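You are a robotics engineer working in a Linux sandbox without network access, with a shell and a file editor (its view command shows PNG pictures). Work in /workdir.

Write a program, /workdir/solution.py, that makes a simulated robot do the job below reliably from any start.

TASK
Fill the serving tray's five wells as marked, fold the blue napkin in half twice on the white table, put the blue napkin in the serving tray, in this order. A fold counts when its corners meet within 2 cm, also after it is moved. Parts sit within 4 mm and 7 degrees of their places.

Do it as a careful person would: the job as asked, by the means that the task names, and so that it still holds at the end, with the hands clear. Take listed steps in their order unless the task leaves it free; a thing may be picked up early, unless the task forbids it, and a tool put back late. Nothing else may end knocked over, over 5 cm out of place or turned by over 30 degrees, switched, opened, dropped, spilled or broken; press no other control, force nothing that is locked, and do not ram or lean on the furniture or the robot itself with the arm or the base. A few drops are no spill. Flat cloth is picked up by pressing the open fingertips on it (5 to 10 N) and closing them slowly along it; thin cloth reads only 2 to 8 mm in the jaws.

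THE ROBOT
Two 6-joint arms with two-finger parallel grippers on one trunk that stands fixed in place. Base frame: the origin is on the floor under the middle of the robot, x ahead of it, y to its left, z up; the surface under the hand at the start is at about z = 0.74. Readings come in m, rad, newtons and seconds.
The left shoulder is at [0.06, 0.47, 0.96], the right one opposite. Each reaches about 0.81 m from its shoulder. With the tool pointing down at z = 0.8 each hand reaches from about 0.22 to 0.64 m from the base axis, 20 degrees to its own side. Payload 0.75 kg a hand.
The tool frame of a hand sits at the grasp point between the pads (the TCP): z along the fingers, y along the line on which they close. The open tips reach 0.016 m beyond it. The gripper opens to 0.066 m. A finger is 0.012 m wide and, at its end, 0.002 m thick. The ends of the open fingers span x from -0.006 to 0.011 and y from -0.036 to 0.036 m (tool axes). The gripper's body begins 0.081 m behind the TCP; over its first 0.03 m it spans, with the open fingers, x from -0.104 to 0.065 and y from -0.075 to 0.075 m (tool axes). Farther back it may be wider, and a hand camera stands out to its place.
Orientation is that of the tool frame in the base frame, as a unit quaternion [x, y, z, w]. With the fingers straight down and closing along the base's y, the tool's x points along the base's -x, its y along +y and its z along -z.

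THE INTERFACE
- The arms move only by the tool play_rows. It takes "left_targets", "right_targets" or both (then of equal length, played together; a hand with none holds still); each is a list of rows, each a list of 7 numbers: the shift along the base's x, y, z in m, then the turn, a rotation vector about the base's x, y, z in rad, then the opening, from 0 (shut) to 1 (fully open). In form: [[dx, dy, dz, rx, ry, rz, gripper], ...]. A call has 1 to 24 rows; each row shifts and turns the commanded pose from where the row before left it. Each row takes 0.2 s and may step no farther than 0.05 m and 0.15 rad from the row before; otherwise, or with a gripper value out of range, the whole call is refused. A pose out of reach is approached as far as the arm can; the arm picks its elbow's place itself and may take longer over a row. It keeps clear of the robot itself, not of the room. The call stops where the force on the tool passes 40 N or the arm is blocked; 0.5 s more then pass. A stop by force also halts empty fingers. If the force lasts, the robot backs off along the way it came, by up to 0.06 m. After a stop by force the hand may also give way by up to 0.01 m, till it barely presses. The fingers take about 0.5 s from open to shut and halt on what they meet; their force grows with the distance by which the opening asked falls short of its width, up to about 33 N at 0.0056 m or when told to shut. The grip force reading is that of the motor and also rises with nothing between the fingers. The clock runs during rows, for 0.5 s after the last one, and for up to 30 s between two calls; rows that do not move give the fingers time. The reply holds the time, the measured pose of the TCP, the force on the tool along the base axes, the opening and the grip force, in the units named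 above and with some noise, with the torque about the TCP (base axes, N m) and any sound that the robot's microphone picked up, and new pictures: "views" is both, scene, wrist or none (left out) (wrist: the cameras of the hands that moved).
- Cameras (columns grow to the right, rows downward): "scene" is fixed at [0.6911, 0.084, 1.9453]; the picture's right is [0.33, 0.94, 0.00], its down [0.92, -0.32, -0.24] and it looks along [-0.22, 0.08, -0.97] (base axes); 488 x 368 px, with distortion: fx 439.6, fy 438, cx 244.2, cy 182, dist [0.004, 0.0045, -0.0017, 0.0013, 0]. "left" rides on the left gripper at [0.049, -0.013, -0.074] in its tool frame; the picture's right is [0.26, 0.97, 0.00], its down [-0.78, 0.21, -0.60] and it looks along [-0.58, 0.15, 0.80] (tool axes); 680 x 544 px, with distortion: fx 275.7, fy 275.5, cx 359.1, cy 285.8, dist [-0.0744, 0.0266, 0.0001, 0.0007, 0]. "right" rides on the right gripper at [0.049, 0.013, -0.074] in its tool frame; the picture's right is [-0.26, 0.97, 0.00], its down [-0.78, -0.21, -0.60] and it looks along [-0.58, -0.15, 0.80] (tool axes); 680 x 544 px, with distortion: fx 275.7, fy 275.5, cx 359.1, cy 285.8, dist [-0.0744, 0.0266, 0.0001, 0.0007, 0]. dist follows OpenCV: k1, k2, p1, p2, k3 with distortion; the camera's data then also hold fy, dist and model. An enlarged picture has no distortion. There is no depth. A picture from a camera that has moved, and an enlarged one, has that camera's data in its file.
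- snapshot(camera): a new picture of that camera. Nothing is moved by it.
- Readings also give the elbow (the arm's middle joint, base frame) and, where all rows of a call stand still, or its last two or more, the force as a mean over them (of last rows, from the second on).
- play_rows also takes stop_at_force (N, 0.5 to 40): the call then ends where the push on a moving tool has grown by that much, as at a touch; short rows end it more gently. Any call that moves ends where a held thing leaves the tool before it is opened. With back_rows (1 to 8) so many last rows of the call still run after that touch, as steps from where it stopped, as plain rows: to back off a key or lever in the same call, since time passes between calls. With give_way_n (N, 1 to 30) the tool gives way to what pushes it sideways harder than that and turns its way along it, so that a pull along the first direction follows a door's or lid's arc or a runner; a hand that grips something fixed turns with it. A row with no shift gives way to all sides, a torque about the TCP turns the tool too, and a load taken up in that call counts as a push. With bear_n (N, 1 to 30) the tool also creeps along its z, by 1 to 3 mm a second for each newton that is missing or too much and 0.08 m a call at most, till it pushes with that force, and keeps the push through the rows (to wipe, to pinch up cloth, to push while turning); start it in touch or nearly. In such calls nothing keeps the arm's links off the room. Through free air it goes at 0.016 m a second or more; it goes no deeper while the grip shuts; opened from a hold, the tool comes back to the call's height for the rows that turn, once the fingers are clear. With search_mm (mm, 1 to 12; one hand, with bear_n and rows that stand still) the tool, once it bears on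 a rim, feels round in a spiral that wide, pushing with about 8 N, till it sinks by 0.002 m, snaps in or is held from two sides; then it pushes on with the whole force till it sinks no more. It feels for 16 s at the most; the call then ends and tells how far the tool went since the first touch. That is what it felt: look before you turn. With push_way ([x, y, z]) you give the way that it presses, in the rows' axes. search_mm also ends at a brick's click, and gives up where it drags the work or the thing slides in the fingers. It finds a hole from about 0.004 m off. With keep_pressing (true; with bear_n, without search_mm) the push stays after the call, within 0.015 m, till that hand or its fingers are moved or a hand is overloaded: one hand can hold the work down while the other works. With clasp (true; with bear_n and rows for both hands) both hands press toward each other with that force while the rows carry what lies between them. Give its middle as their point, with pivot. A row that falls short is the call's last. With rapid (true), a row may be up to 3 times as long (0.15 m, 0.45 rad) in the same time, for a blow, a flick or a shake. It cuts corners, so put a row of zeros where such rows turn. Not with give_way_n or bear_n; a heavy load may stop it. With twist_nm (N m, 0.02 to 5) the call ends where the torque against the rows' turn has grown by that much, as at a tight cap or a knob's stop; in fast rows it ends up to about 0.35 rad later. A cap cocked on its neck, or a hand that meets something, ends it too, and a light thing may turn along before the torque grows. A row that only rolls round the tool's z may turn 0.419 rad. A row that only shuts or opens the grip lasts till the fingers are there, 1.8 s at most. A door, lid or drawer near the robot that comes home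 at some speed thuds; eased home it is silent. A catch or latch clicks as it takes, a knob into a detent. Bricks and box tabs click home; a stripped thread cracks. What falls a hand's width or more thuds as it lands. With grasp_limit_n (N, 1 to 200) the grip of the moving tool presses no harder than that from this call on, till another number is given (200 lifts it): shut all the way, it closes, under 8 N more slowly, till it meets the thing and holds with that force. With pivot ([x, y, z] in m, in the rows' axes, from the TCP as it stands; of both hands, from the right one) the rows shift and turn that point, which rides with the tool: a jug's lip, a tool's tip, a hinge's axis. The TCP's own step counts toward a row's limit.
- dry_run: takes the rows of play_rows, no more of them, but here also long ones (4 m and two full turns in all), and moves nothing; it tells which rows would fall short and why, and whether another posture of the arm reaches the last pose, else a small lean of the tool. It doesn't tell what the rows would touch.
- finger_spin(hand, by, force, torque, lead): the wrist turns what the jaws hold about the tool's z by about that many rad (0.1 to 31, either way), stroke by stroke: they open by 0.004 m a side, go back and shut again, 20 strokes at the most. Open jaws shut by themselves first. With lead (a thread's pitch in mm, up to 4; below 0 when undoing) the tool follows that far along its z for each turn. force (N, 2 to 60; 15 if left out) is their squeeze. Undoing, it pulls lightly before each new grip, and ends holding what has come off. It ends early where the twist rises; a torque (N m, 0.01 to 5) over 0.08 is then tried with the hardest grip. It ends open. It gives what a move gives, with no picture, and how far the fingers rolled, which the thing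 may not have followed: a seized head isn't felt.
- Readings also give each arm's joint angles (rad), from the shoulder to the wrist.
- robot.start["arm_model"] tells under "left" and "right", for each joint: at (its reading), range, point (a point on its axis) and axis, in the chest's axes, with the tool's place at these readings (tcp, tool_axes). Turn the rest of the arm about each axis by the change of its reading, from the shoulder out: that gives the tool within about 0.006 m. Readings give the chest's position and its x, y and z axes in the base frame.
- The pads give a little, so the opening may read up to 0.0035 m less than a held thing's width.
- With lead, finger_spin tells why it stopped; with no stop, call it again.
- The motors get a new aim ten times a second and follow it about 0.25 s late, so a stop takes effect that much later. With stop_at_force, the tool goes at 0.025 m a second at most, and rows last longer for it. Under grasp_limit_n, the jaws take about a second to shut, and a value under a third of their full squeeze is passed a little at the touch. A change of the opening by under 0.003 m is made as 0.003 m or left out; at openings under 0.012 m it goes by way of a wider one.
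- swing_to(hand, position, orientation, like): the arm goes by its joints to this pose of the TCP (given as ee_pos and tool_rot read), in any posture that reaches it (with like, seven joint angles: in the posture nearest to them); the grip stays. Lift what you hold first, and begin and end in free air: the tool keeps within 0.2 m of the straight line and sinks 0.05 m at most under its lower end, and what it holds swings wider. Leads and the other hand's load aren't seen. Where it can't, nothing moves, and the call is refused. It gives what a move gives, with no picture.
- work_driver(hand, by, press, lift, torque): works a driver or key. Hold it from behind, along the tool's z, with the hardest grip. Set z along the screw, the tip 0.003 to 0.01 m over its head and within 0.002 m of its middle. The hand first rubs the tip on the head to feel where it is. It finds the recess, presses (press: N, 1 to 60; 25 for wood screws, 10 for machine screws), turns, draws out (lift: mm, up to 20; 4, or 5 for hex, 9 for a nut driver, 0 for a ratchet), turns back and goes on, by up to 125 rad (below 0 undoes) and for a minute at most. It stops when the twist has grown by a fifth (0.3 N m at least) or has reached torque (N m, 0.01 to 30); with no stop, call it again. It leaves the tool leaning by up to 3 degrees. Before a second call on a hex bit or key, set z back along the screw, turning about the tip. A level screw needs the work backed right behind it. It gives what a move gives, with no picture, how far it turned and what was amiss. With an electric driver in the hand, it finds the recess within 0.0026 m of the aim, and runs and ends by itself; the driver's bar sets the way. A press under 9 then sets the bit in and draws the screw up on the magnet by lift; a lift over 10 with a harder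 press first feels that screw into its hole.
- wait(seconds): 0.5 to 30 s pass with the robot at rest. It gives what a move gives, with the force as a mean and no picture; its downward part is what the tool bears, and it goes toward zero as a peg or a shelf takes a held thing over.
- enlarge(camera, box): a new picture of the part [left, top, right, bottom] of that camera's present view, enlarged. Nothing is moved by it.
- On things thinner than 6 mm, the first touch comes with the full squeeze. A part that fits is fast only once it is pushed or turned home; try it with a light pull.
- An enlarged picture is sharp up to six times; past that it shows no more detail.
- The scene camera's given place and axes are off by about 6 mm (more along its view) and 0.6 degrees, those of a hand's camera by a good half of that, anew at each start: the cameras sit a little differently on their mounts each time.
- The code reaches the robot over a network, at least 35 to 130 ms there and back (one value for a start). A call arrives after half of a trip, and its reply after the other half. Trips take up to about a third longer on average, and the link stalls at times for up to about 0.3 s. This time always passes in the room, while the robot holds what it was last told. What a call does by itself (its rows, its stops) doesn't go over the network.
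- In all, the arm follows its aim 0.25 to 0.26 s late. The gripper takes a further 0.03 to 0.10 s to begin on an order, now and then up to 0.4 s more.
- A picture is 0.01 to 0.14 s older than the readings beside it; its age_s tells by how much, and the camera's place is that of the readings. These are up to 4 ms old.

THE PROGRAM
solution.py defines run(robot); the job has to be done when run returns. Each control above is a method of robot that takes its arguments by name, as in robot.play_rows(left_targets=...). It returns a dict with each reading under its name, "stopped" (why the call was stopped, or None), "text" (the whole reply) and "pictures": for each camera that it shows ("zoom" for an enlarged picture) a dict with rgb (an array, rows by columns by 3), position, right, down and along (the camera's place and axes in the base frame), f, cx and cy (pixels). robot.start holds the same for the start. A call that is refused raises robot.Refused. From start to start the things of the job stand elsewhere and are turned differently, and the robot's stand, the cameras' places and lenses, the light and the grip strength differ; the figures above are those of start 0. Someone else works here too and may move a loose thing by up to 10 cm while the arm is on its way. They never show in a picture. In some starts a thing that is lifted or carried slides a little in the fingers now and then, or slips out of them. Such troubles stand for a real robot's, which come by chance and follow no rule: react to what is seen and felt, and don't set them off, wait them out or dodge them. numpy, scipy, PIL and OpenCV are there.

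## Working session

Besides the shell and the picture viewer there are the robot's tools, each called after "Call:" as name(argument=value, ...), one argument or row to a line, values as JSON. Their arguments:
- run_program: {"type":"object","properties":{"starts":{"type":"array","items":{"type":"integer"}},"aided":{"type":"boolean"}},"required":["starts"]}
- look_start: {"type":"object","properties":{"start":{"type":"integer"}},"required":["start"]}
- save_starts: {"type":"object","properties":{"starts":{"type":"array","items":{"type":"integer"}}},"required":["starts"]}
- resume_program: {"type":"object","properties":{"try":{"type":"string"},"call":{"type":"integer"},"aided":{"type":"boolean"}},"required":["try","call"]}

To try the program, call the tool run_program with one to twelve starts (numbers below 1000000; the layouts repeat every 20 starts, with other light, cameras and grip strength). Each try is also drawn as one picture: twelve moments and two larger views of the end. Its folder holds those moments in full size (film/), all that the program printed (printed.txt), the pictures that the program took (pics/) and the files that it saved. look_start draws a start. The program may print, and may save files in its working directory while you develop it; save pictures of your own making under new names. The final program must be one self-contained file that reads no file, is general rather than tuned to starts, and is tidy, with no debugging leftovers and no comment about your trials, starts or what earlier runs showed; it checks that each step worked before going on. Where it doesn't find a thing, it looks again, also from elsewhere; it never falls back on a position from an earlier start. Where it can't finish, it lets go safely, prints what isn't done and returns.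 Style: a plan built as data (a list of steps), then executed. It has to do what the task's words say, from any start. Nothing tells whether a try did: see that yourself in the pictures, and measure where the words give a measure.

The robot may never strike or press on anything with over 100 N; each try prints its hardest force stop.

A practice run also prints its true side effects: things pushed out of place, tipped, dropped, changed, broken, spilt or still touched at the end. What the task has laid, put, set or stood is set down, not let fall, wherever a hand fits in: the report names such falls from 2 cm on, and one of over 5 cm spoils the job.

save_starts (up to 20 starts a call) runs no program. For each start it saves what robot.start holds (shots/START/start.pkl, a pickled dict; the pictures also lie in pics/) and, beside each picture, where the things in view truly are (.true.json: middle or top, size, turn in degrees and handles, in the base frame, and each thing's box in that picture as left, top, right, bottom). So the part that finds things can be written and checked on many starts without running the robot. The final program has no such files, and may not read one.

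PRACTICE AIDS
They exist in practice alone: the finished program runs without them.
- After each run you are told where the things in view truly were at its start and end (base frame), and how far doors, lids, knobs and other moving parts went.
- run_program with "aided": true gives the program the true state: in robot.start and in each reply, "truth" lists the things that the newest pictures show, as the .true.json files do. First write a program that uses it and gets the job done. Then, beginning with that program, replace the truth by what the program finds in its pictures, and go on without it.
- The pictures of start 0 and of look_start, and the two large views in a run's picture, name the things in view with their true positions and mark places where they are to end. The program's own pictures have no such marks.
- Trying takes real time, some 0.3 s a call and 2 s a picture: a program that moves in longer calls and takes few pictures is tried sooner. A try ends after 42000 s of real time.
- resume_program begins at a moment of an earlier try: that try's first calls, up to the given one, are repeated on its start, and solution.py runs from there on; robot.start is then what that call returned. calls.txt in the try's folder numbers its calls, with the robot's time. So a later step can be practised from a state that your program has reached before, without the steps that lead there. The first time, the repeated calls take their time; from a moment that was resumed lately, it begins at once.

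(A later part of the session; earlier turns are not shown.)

```bash
cd /workdir && ls src dev runs | head -150 && wc -l src/*.py && cat src/f_fold.py
```

```text
dev:
base.py
build.sh
calls.py
col.py
e.py
e1.py
e10.py
e11.py
e12.py
e13.py
e14.py
e15.py
e16.py
e2.py
e3.py
e3a.py
e3b.py
e4.py
e5.py
e6.py
e7.py
e8.py
e9.py
ear.py
ear2.py
errm.py
fake.py
fing.pkl
fing.py
fing2.py
fric.py
lag.py
lag2.py
layouts.txt
lib0.py
m_left0.png
m_left1.png
m_right0.png
m_right1.png
m_scene0.png
m_scene1.png
mont.py
nip.py
o0.png
o5.png
o9.png
offl.py
old_b_arm.py
old_cloth_see.py
optb.py
pic.py
pic2.py
play.pkl
rec.py
recpic.py
scoop.py
stiff.npy
sum.py
t.png
t1.py
t10.py
t11.py
t12.py
t13.py
t14.py
t15.py
t16.py
t17.py
t18.py
t19.py
t2.py
t20.py
t21.py
t22.py
t23.py
t24.py
t25.py
t26.py
t27.py
t28.py
t29.py
t3.py
t30.py
t31.py
t32.py
t33.py
t4.py
t5.py
t6.py
t7.py
t8.py
t9.py
t_a.png
t_b.png
tile.py
trayfits.pkl
traym.py
util.py

runs:
002_start9
003_start9
004_start9
005_start0
005_start5
005_start9
006_start0
006_start5
006_start9
007_start0
007_start1
007_start10
007_start11
007_start2
007_start3
007_start4
007_start5
007_start6
007_start7
007_start8
007_start9
008_start0
008_start1
008_start10
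008_start11
008_start2
008_start3
008_start4
008_start5
008_start6
008_start7
008_start8
008_start9
009_start0
010_start19
011_start19
012_start0
012_start1
012_start10
012_start11
012_start2
012_start3
012_start4
012_start5
012_start6
012_start7
012_start8
012_start9
013_start0
  249 src/a_geom.py
  425 src/b_arm.py
  139 src/c_cloth_see.py
  164 src/d_tray_see.py
  312 src/e_fill.py
  222 src/f_fold.py
   59 src/z_dev.py
 1570 total


# ---------------------------------------------------------------- folding the napkin

# A pinch: the tool's pose as the open fingertips meet the table, and how far the hand shifts while they shut.
Pinch = namedtuple("Pinch", "tool opening sweep")
X, Y = np.eye(3)[:2]
CREASE_X = 0.364
HANGING = 0.1575


def see_napkin(body, low, high, height):
    """The napkin in an enlarged scene picture of this part of the table, taken to lie at this height."""
    view = body.scene_view(grid([low[0], high[0]], [low[1], high[1]], [TABLE_Z]))
    return Cloth(view, TABLE_Z + height, (np.subtract(low, 0.06), np.add(high, 0.06)))


def on_table(point):
    return np.r_[point[:2], TABLE_Z]


def border(outline, point, outward, width=0.008):
    """The outline's outermost place on the line through the point."""
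    offsets = outline - point
    reach = offsets[abs(offsets @ np.cross(UP, outward)) < width] @ outward
    if not len(reach):
        raise Trouble("the napkin's border is hidden")
    return point + outward * np.median(reach[reach > reach.max() - 0.006])


def scooping(tip, way, lean, opening):
    """The tool with one finger under the other and the lower one's tip at this point, leant to point along the heading way."""
    tilt = turn(np.cross(level(way), UP) * lean)
    return tip_at(tip + tilt @ level(way) * opening / 2, tilt @ pointing_down(way - np.pi / 2))


def lower_tip(arm):
    return apply(arm.tool, TIP - Y * arm.width / 2)


def nip(anchor, outward, opening, lean=0.0):
    """A pinch in which one finger stays on the cloth at the anchor and the other one sweeps the border up against it."""
    axes = pointing_down(heading(outward) - np.pi / 2, lean)
    return Pinch(tip_at(on_table(anchor) + outward * opening / 2 + UP * 0.006 * np.sin(lean), axes), opening, -outward * opening / 2)


def pinch(body, edges, pinches, force, hover):
    """Takes the hands' bearings from the edges, presses the open fingertips on the cloth and shuts them along it."""
    openings = {arm: each.opening for arm, each in pinches.items()}
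    overs = {arm: arm.leaning(raised(each.tool @ pose(-0.05 * UP), 0.045), each.tool[:3, 1], 0.006) for arm, each in pinches.items()}
    body.travel({arm: [cruising(arm, arm.tool), over] for arm, over in overs.items()}, openings, views="wrist")
    goals = {}
    for arm, each in pinches.items():
        arm.take_bearings(body.hand_view(arm), lambda eye: edges)
        out = level(arm.bearing(each.tool[:3, 3]))
        give = np.r_[-(0.0015 + 0.00045 * force) * out, 0.016 * np.cross(UP, out)]
        goals[arm] = raised(nudged(each.tool, give, apply(each.tool, TIP)), hover)
    body.travel({arm: raised(goal, 0.01) for arm, goal in goals.items()})
    for arm, goal in goals.items():
        body.ease(arm, TIP, apply(goal, TIP))
        note("hover", arm.name, 1e3 * (apply(arm.tool, TIP) - apply(goal, TIP)), np.degrees(gap(goal, arm.tool)[3:]))
    body.grip(openings, rows=6 + int(hover / 0.003), bear_n=force, push_way=DOWN, views="wrist")
    for arm, each in pinches.items(): note("pressed", arm.name, 1e3 * (apply(arm.tool, TIP) - apply(each.tool, TIP)), np.degrees(gap(each.tool, arm.tool)[3:]))
    widths = {arm: [*np.linspace(opening, 0.013, 11)[1:], 0.0, 0.0, 0.0, 0.0] for arm, opening in openings.items()}
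    ways = {arm: [pose(arm.aim[:3, 3] + each.sweep * (1 - width / each.opening), arm.aim) for width in widths[arm]]
            for arm, each in pinches.items()}
    body.play(ways, widths, bear_n=force, push_way=DOWN, views="wrist")
    for arm, each in pinches.items(): note("closed", arm.name, 1e3 * (apply(arm.tool, TIP) - apply(each.tool, TIP) - each.sweep), "WIDTH", round(1e3 * arm.width, 1))
    nap("closed")


def let_go(body, arm, outward, opening, wipe=0.0):
    """Opens the hand so that the finger on the cloth's side stays and the held tail can fall outward; then lifts it."""
    apart = arm.tool[:3, 1] * np.sign(arm.tool[:3, 1] @ outward)
    widths = np.linspace(0.014, opening, 4)
    tools = [pose(arm.tool[:3, 3] + apart * width / 2, arm.tool) for width in widths]
    body.play({arm: [arm.reading_for(tool) for tool in tools]}, {arm: widths}, views="wrist")
    nap("opened")
    away = pose(tools[-1][:3, 3] + outward * wipe + UP * (0.004 + wipe / 3), arm.tool)
    body.move({arm: [arm.leaning(raised(away, height), spare=0.004) for height in (0.0, 0.03, 0.08)]}, step=0.02, views="wrist")


def fold_once(body, cloth, weave, left_y):
    """Hangs the napkin by the middles of its sides and lays it down doubled, with the crease toward the robot.

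    The left hand turns its wrist over on the way, and stays with its lower finger under the crease's end at left_y.
    """
    left, right = body.left, body.right
    points = {left: apply(weave.frame, weave.at(V["shift"], HALF_SIDE - 0.024)), right: apply(weave.frame, weave.at(0, 0.018 - HALF_SIDE))}
    line = points[left] - points[right]
    spots = {}
    for arm, point in points.items():
        tool = tip_at(point, pointing_down(heading(line * arm.hand)))
        spots[arm] = arm.leaning(tool, tool[:3, 1], 0.012)
    pinch(body, cloth.edges, {left: Pinch(spots[left], V["opening1"], 0), right: Pinch(spots[right], 0.047, 0)}, 4, 0.01)
    origin = flat(points[left], heading(line) - np.pi / 2)

    def hands(frame):
        return {arm: arm.leaning(frame @ inverse(origin) @ spot, spare=0.012) for arm, spot in spots.items()}

    def above(ahead, height, roll=0.0):
        return pose([CREASE_X + ahead, left_y, TABLE_Z + height] + left.shift * [1, 1, 0], turn(-Y * roll))

    body.travel({arm: raised(arm.tool, 0.04) for arm in spots}, step=0.02, views="wrist")
    if min(arm.width for arm in spots) < 0.0012:
        raise Trouble("a pinch did not catch the napkin")
    run = 1.18 * HANGING + 0.03
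    top, start = pose(origin[:3, 3] - 0.02 * X + UP * (HANGING + 0.024), origin), above(run, HANGING + 0.024, 0.13)
    poses = [hands(frame) for frame in [between(origin, top, 0.5), top] + [between(top, start, k / 4) for k in range(1, 5)]]
    body.move({arm: [each[arm] for each in poses] for arm in spots}, step=0.025, rest=2)
    nap("hanging")
    frames = [start]
    for frame in (above(run / 2 + 0.015, HANGING / 2 + 0.02, 0.2), above(0.03, 0.018, 0.26), above(0, 0.009, 0.26)):
        frames += straight(frames[-1], frame, 0.018)
    poses = [hands(frame) for frame in frames]
    tips = np.array([apply(each[left], TIP) for each in poses])
    last = left.reading_for(scooping(tips[-1], SCOOP_WAYS[0], np.radians(44), 0), -1)
    tips += np.linspace(apply(left.aim, TIP) - tips[0], apply(last, TIP) - tips[-1], len(tips))
    wrist = left.angles_for(last, -1)[3:]
    way = left.wrist_way(left.angles_for(left.aim), [wrist[0], 0.2, wrist[2]], [tips[0]] * 10)
    body.play({left: way + way[-1:]})
    over = left.wrist_way(left.angles_for(way[-1], 1), [wrist[0], -0.2, wrist[2]], [tips[0]] * 2)[-1]
    body.swing(left, over, -1)
    nap("swung")
    way = left.wrist_way(left.angles_for(over, -1), wrist, tips[1:])
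    body.play({left: way + way[-1:], right: [right.reading_for(each[right]) for each in poses[1:]]}, views="wrist")
    nap("laid")
    if left.angles[4] > 0:
        raise Trouble("the left wrist did not stay turned over")
    body.move({right: raised(right.tool, 0.003)}, {right: 0.02}, rest=1)
    away = [hands(above(*place))[right] for place in ((-0.022, 0.02, 0.13), (-0.03, 0.05), (-0.02, 0.1))]
    body.move({right: away + [pose([0.27, -0.36, 0.96], pointing_down(0.6))]}, step=0.025)


SCOOP_WAYS = np.radians([-42, -50, -86])
SCOOP_LEAN, SCOOP_OPENING, HOLD_LEAN = np.radians(57), 0.055, np.radians(47)


def strip_frame(strip, weave):
    """The napkin's frame as it lies for the upper layer after the first fold."""
    frame, sides = strip.box()
    guess = frame @ pose([sides[0] / 2 - HALF_SIDE - 0.004, 0, 0])
    return weave.top_layer(strip, guess, lambda threads: threads[:, 0] > 0.05)


def take_open_corner(body, weave, frame):
    """Slides the left hand's lower finger along under the strip's end and shuts on both layers near the open corner."""
    arm, opening = body.left, SCOOP_OPENING
    first, (plough, last) = SCOOP_WAYS[0], SCOOP_WAYS[1:] + heading(frame[:3, 0])
    start = lower_tip(arm)
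    low = on_table(start) + UP * V["low"] + 0.006 * level(first)
    goal = on_table(apply(frame, weave.at(HALF_SIDE - V["from"], HALF_SIDE - V["depth"]))) + UP * V["low"]
    widths = np.linspace(0.0, opening, 6)[1:]
    tools = [scooping(start + (low - start) * share, first, np.radians(44) + np.radians(13) * share ** 2, opening * share) for share in widths / opening]
    body.play({arm: [arm.reading_for(tool) for tool in tools + tools[-1:]]}, {arm: [0.0, *np.maximum(widths, 0.013)]}, views="wrist")
    state("open", arm, low, frame)
    arm.correct()
    turned = low + 0.3 * (goal - low) + 0.35 * frame[:3, 1] * ((goal - low) @ frame[:3, 1])
    body.glide(arm, [scooping(low + share * (turned - low), first + share * (plough - first), SCOOP_LEAN, opening) for share in np.linspace(0.2, 1, 5)]
               + [scooping((turned + goal) / 2, plough, SCOOP_LEAN, opening), scooping(goal, plough, SCOOP_LEAN, opening)], 0.008, views="wrist")
    state("slid", arm, goal, frame)
    body.glide(arm, [scooping(goal, way, SCOOP_LEAN, opening) for way in np.linspace(plough, last, 8)[1:]], 0.01, views="wrist")
    state("round", arm, goal, frame)
    widths, shares = [*np.linspace(opening, 0.013, 5)[1:], 0.0, 0.0, 0.0], [0.3, 0.55, 0.8, 1, 1, 1, 1]
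    tools = [scooping(goal + UP * share * (0.011 - V["low"]), last, SCOOP_LEAN + share * (HOLD_LEAN - SCOOP_LEAN), width) for share, width in zip(shares, widths)]
    body.play({arm: [arm.reading_for(tool) for tool in tools]}, {arm: widths}, views="wrist")
    state("shut", arm, goal, frame)


def fold_again(body, weave, frame):
    """With the open corner in the left hand, nips the closed one with the right and lays that end on the other."""
    left, right = body.left, body.right
    strip = see_napkin(body, (0.28, -0.34), (0.6, 0.14), 0.0035)
    frame = weave.top_layer(strip, frame, lambda threads: threads[:, 0] > 0.05)
    across, along = frame[:3, 0], frame[:3, 1]
    nose = border(strip.outline, apply(frame, weave.at(0, HALF_SIDE - 0.045)), -across, 0.015)
    corner = nose + 0.045 * along
    local = apply(inverse(frame), strip.edges.points)
    edges = strip.edges[(local[:, 0] > 0.05) & (np.linalg.norm(strip.edges.points - lower_tip(left), axis=1) > 0.06)]
    state("seen", left, apply(frame, weave.at(HALF_SIDE, HALF_SIDE)), frame); note("nose in frame", 1e3 * apply(inverse(frame), nose))
    outward = level(heading(along) + np.radians(V["yaw"]))
    pinch(body, edges, {right: nip(corner + V["nip"][0] * across - V["nip"][1] * along, outward, V["nip"][2], np.radians(44))}, 3, 0.016)
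    tips = {arm: on_table(apply(arm.tool, TIP)) for arm in (left, right)}
    held = apply(frame, weave.at(HALF_SIDE, HALF_SIDE)) - tips[left]
    origin = flat(tips[left], heading(across))
    holds = {arm: inverse(origin) @ tip_at(tips[arm] + (arm is right) * V["slack"] * across, arm.tool) for arm in tips}

    def carry(frames, step, **options):
        body.travel({arm: [arm.leaning(each @ hold, spare=0.004) for each in frames] for arm, hold in holds.items()}, step=step, **options)
        hands(body)

    carry([origin @ pose([0, 0, 0.05])], 0.02, views="wrist")
    spread("lifted", frame)
    if min(left.width, right.width) < 0.001:
        raise Trouble("a corner was not caught")
    top = pose([origin[0, 3], V["top_y"] + left.shift[1], TABLE_Z + V["top_h"]])
    carry([origin @ pose([0, 0.01, 0.11]), top], 0.025, views="both")
    drawn = see_napkin(body, (0.28, -0.16), (0.6, 0.2), 0.0035)
    far_end = drawn.outline[drawn.outline[:, 1] < drawn.outline[:, 1].min() + 0.06]
    guess = flat([far_end[:, 0].max() - HALF_SIDE - 0.003, far_end[:, 1].min() + HALF_SIDE + 0.005], 0.0)
    moved = weave.top_layer(drawn, guess, lambda threads: (threads[:, 0] > 0.05) & (threads[:, 1] < -0.06))
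    edges = strip.edges[(local[:, 0] > 0.04) & (local[:, 1] < -0.07)].moved(moved @ inverse(frame))

    def laid(back, height):
        end = apply(moved, weave.at(HALF_SIDE, -HALF_SIDE))
        return flat(end, heading(moved[:3, 0])) @ pose([-held @ across + V["aside"], V["tail"] + back, height])

    state("drawn", left, apply(moved, weave.at(HALF_SIDE, -HALF_SIDE)), moved)
    carry([top @ pose([0, -0.045, -0.012]), laid(0.075, V["mid_h"]), laid(0.035, 0.07)], 0.02, views="both")
    slid = left.take_bearings(body.hand_view(left), lambda eye: edges, 0.006, 25)
    moved = moved if slid is None else slid @ moved
    state("low", left, apply(moved, weave.at(HALF_SIDE, -HALF_SIDE)), moved)
    carry([laid(0.012, 0.033), laid(0, V["lay_h"])], 0.012, views="both")
    state("laid", left, apply(moved, weave.at(HALF_SIDE, -HALF_SIDE)), moved)
    let_go(body, right, -moved[:3, 1], V["open_r"], V["wipe"])
    body.move({right: pose(PARKS["right"][0], pointing_down(-0.3))})
    spread("right off", moved)
    let_go(body, left, -moved[:3, 1], 0.046, V["wipe"])
    spread("left off", moved)
    over = pose([0.36, 0.25, 1.0], pointing_down(-1.6))
    body.swing(left, left.reading_for(over, 1), 1)
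    park(body, [left])
```

```bash
cd /workdir && cat src/z_dev.py dev/e16.py dev/fake.py dev/t20.py
```

```text
# ---- development aids
import time, os, pickle
np.set_printoptions(precision=1, suppress=True, linewidth=200)
T0 = time.time()
CALLS = [0]
TRUTH = {}
LOG = open("log.txt", "w") if "runs" in os.getcwd() else None
def say(*a): print(*a, file=LOG, flush=True)
def note(*a): say("   ", *a)
def trace(body, reply, plans):
    odd = [l for l in reply["text"].split("\n") if not l.startswith(("left_", "right_", "chest", "t:")) and "joints allow" not in l]
    o = f'[{CALLS[0]}] t={reply["t"]:.1f} ({time.time()-T0:.0f})'
    for arm in plans: o += f' | {arm.name[0]} {1e3*arm.tool[:3,3]} e{1e3*gap(arm.aim,arm.reading)[:3]} F{arm.force.round()} w{1e3*arm.width:.1f}'
    say(o, *odd, reply["stopped"] or "")
class Spy:
    def __init__(s, robot):
        s._r = robot; s.start = robot.start; s.Refused = robot.Refused; s.log = [("start", {}, robot.start)]; s._see(robot.start)
    def _see(s, r):
        seen = set()
        for t in r.get("truth") or []:
            if t["name"] not in seen: TRUTH[t["name"]] = t; seen.add(t["name"])
    def __getattr__(s, name):
        def call(**k):
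            r = getattr(s._r, name)(**k); CALLS[0] += 1; s._see(r)
            if LOG: pickle.dump((name, k, {a: b for a, b in r.items() if a != "pictures"}), open("calls.pkl", "ab"))
            return r
        return call
def nap(tag=""):
    t = TRUTH.get("blue napkin")
    if t is None: return
    c = np.array(t["own_corners"]); d = lambda i, j: round(1e3 * np.linalg.norm(c[i] - c[j]))
    say("    NAPKIN", tag, (1e3 * c).round().astype(int).tolist(), t["top_z"], t["lies_open"], "d03 d12 d01 d23 d02 d13", d(0, 3), d(1, 2), d(0, 1), d(2, 3), d(0, 2), d(1, 3)); return c
def start_number():
    import re
    return int(re.search(r"start(\d+)", os.getcwd()).group(1))
V = {}
SEEN = [np.eye(3)[:2]]
def corners(): return np.array(TRUTH["blue napkin"]["own_corners"])
def seen_corners():
    c = corners(); return np.c_[np.c_[c[:, :2], np.ones(4)] @ SEEN[0].T, c[:, 2]]
def map_truth(weave):
    if not TRUTH: return
    seen = apply(weave.frame, weave.at(HALF_SIDE * np.array([-1, -1, 1, 1]), HALF_SIDE * np.array([1, -1, -1, 1])))[:, :2]
    SEEN[0] = cv2.estimateAffinePartial2D(corners()[:, :2], seen, method=cv2.LMEDS)[0]
    note("truth map residual", 1e3 * (seen_corners()[:, :2] - seen).ravel())
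def ints(x): return np.round(1e3 * np.asarray(x)).astype(int).tolist()
def state(tag, arm, goal, frame):
    if not TRUTH: return
    axes = frame[:3, :3].T
    say("AT", tag, "tip off", ints(axes @ (lower_tip(arm) - goal)), "corners from goal", ints((seen_corners() - on_table(goal)) @ axes.T), "top", TRUTH["blue napkin"]["top_z"], "w", round(1e3 * arm.width, 1))
def spread(tag, frame=np.eye(4)):
    if not TRUTH: return
    c = seen_corners(); w = np.linalg.norm(c[:, None] - c, axis=2).max()
    say("SPREAD", tag, round(1e3 * w), ints((c - on_table(c[1:3].mean(0))) @ frame[:3, :3]), "at", ints(c[1:3].mean(0)[:2]), "top", TRUTH["blue napkin"]["top_z"], TRUTH["blue napkin"]["lies_open"])
def hands(body):
    B = np.r_[HAND_BOXES, [[[-0.027, -0.06, -0.068], [0.027, 0.06, -0.04]]]]; P = np.concatenate([grid(*np.linspace(lo, hi, 5).T) for lo, hi in B]); a, b = body.left.tool, body.right.tool
    note("hands", round(1e3 * min(box_distance(apply(inverse(a) @ b, P), B), box_distance(apply(inverse(b) @ a, P), B))), ints(apply(b, TIP) - apply(a, TIP)), np.degrees(body.left.angles[3:]).round(), np.degrees(body.right.angles[3:]).round())
STARTS = [1, 2, 3, 5, 7, 8, 9, 10, 11, 12, 15, 19]
def move_test(body, kind, high, tag):
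    L = body.left
    c = see_napkin(body, (0.28, -0.16), (0.62, 0.22), 0.008); spread("before " + tag); frame, sides = c.box(); note("stack", ints(frame[:2, 3]), ints(sides))
    out = frame[:3, 1]; nose = border(c.outline, frame[:3, 3], out, 0.03)
    edges = c.edges[(c.edges.points - nose) @ out < -0.05]
    if kind == "wide": p = Pinch(tip_at(on_table(nose - 0.02 * out), pointing_down(heading(-out))), 0.064, 0)
    else: p = nip(nose - kind * out, out, min(0.064, kind + 0.018))
    pinch(body, edges, {L: p}, 4, 0.022)
    spot = on_table(apply(L.tool, TIP)); axes = L.tool[:3, :3]
    def at(s, h): return L.leaning(tip_at(spot + s * out + UP * h, axes), spare=0.008)
    if high < 0.15:
        body.travel({L: [at(0.005, 0.03), at(0.015, high)]}, step=0.015, views="both"); spread("up"); body.scene_view(grid([0.28, 0.62], [-0.1, 0.25], [TABLE_Z]))
        body.travel({L: [at(0.03, high), at(0.05, 0.03), at(0.055, 0.012)]}, step=0.012, views="both")
    else:
        body.travel({L: [at(-0.01, 0.06), at(-0.08, high)]}, step=0.025, views="both"); spread("up")
        body.travel({L: [at(-0.24, high)]}, step=0.025, views="both"); body.scene_view(grid([0.28, 0.62], [-0.25, 0.1], [TABLE_Z]))
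        body.travel({L: [at(-0.225, 0.165), at(-0.13, 0.09), at(-0.06, 0.03), at(-0.04, 0.012)]}, step=0.018, views="both")
    spread("down"); let_go(body, L, out, 0.045); park(body, [L]); spread("after " + tag)
def trial(robot):
    s = start_number(); body = Body(Spy(robot)); k = STARTS.index(s)
    V.update({"shift": (0.0, -0.0075)[k % 2], "opening1": (0.047, 0.062)[k % 2], "low": (0.007, 0.009)[k // 2 % 2], "from": 0.042, "depth": 0.023,
              "yaw": (30, 30, 78)[k % 3], "nip": ((0.016, 0.024, 0.045), (0.012, 0.018, 0.040), (0.018, 0.016, 0.036))[k % 3], "slack": 0.002,
              "top_y": 0.14, "top_h": 0.19, "mid_h": (0.12, 0.105)[k // 6], "aside": 0.0, "tail": 0.036, "lay_h": 0.014, "open_r": 0.04, "wipe": (0.0, 0.02)[k // 3 % 2]})
    say("VARIANT", V)
    park(body, body.arms.values())
    cloth = see_napkin(body, (0.24, -0.34), (0.72, 0.24), 0.0015); weave = Weave(cloth); map_truth(weave)
    fold_once(body, cloth, weave, 0.045)
    strip = see_napkin(body, (0.28, -0.34), (0.6, 0.14), 0.0035); frame = strip_frame(strip, weave); spread("fold1", frame)
    note("noses", [ints(apply(inverse(frame), border(strip.outline, apply(frame, weave.at(0, y)), -frame[:3, 0], 0.015))[0]) for y in (0.12, 0.06, 0, -0.06, -0.14)])
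    take_open_corner(body, weave, frame)
    fold_again(body, weave, frame)
    kind = (0.04, 0.03, "wide")[k // 2 % 3]; say("KIND", kind)
    move_test(body, kind, 0.07, "low")
    move_test(body, kind, 0.21, "high")
    see_napkin(body, (0.28, -0.16), (0.62, 0.22), 0.008)
"""kinematic stand-in for the robot: checks code paths, reach and clearances"""
import sys, numpy as np, offl, util, cv2
class Fake:
    class Refused(Exception): pass
    def __init__(s, S, n, zooms=()):
        s.S = S; s.start = offl.start(n); s.arms = {h: S.Arm(h, s.start) for h in S.HANDS}; s.cmd = {h: a.reading for h, a in s.arms.items()}; s.w = {h: 0.066 for h in S.HANDS}; s.t = 0; s.zooms = list(zooms); s.n = 0; s.wr = {h: 1 for h in S.HANDS}; s.q = {}
    def reply(s, pictures={}):
        r = dict(t=s.t, text="", stopped=None, pictures=pictures)
        for h, a in s.arms.items():
            q = s.q[h] = a.angles_for(s.cmd[h], s.wr[h]); r.update({h + "_ee_pos": s.cmd[h][:3, 3], h + "_tool_rot": s.S.Rotation.from_matrix(s.cmd[h][:3, :3]).as_quat(), h + "_joint angles": np.insert(q, 2, 0), h + "_width": max(s.w[h], 0.002), h + "_contact_force": [0, 0, 0], h + "_wrist_torque": [0, 0, 0]})
        return r
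    def play_rows(s, views=None, bear_n=None, **k):
        S = s.S; s.n += 1; warn = {}
        n = max(len(k.get(h + "_targets", [])) for h in S.HANDS); assert 1 <= n <= 24
        for i in range(n):
            for h, a in s.arms.items():
                if h + "_targets" not in k: continue
                row = np.array(k[h + "_targets"][i]); assert np.linalg.norm(row[:3]) <= 0.05 and np.linalg.norm(row[3:6]) <= 0.15
                s.cmd[h] = t = S.nudged(s.cmd[h], row[:6]); s.w[h] = row[6] * 0.066
                tips = S.apply(t, S.TIP + np.array([[0, -0.5, 0], [0, 0.5, 0]]) * s.w[h])
                if bear_n: s.cmd[h] = t = S.raised(t, max(-0.004, 0.741 - tips[:, 2].min()))
                p = S.apply(t, S.HAND_POINTS[:500]); s.wr[h] = min((1, -1), key=lambda x: abs(a.angles_for(t, x) - s.q.get(h, a.angles)).max()); q = a.angles_for(t, s.wr[h]); jump = abs(q - s.q.get(h, q)).max(); s.q[h] = q
                for name, bad in (("span", a.span(t) - S.LONGEST_SPAN), ("joints", max((a.limits[:, 0] + 0.08 - q).max(), (q - a.limits[:, 1] + 0.08).max())), ("plate", np.minimum(0.192 - p[:, 0], 0.84 - p[:, 2]).max()), ("table", 0.745 - p[:, 2].min()), ("jump", jump - 0.6), ("singular", 0.15 - abs(q[4]))):
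                    if bad > 0: warn[h, name] = max(warn.get((h, name), 0), round(bad, 3))
            c = S.clearance(s.cmd["left"], s.cmd["right"])
            if c < 0.045: warn["hands"] = min(warn.get("hands", 1), round(c, 3))
        s.t += 0.5 + 0.2 * n
        if warn: print("WARN call", s.n, warn)
        return s.reply({h: s.start["pictures"][h] for h in S.HANDS})
    def swing_to(s, hand, position, orientation, like):
        s.n += 1; s.t += 2; s.cmd[hand] = s.S.pose(position, s.S.Rotation.from_quat(orientation).as_matrix()); s.wr[hand] = np.sign(like[5]); return s.reply()
    def snapshot(s, camera): s.n += 1; return s.reply({camera: s.start["pictures"][camera]})
    def enlarge(s, camera, box):
        s.n += 1; z = s.zooms.pop(0) if len(s.zooms) > 1 else s.zooms[0]; z, shift = z if isinstance(z, tuple) else (z, (0, 0))
        p = util.loadpic(z)
        if len(shift) > 2:
            m = np.array([1, -1, 1]); p = {**p, "position": p["position"] * m, "right": -m * p["right"], "down": m * p["down"], "along": m * p["along"], "rgb": p["rgb"][:, ::-1].copy(), "cx": p["rgb"].shape[1] - 1 - p["cx"]}
        p["position"] = p["position"] + [*shift[:2], 0]; return s.reply({"zoom": p})
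import sys; sys.path.insert(0,'dev')
import numpy as np, offl, fake, util, glob
S=offl.load('dev/base.py','dev/scoop.py','dev/ear2.py','dev/optb.py','dev/e13.py')
S.Arm.take_bearings=lambda *a,**k: True; S.start_number=lambda:int(sys.argv[1]); S.held=lambda *a:True
z=sorted(glob.glob('runs/023_start2/pics/*zoom.png'))
f=fake.Fake(S,2,[z[0],(z[1],(0,-0.05)),(z[2],(0,0.0,1)),(z[3],(0,0.09,1))])
S.TRUTH['blue napkin']=util.truth(2)['blue napkin']
look=S.look
def look2(body,tag,*a):
    c=look(body,tag,*a); T=S.TRUTH['blue napkin']
    if tag=='fold1': T['own_corners']=[[.53,.074,.741],[.53,-.289,.741],[.53,-.298,.741],[.53,.066,.741]]
    if tag=='drawn': T['own_corners']=[[.53,.015,.9],[.51,-0.015,.741],[.51,-.025,.741],[.53,.005,.9]]
    return c
S.look=look2; S.trace=lambda b,r,p: print(f.n,round(r['t'],1),[(a.name,(1e3*S.rear_tip(a)).round(),np.degrees(a.angles).round()) for a in p])
S.say=lambda *a:None if a[0] in('AT','SPREAD') or 'NAPKIN' in a[0] else print(*a)
fe=S.find_ear; S.find_ear=lambda *a: fe(*a)[:2]+(1,)
S.trial(f)
```

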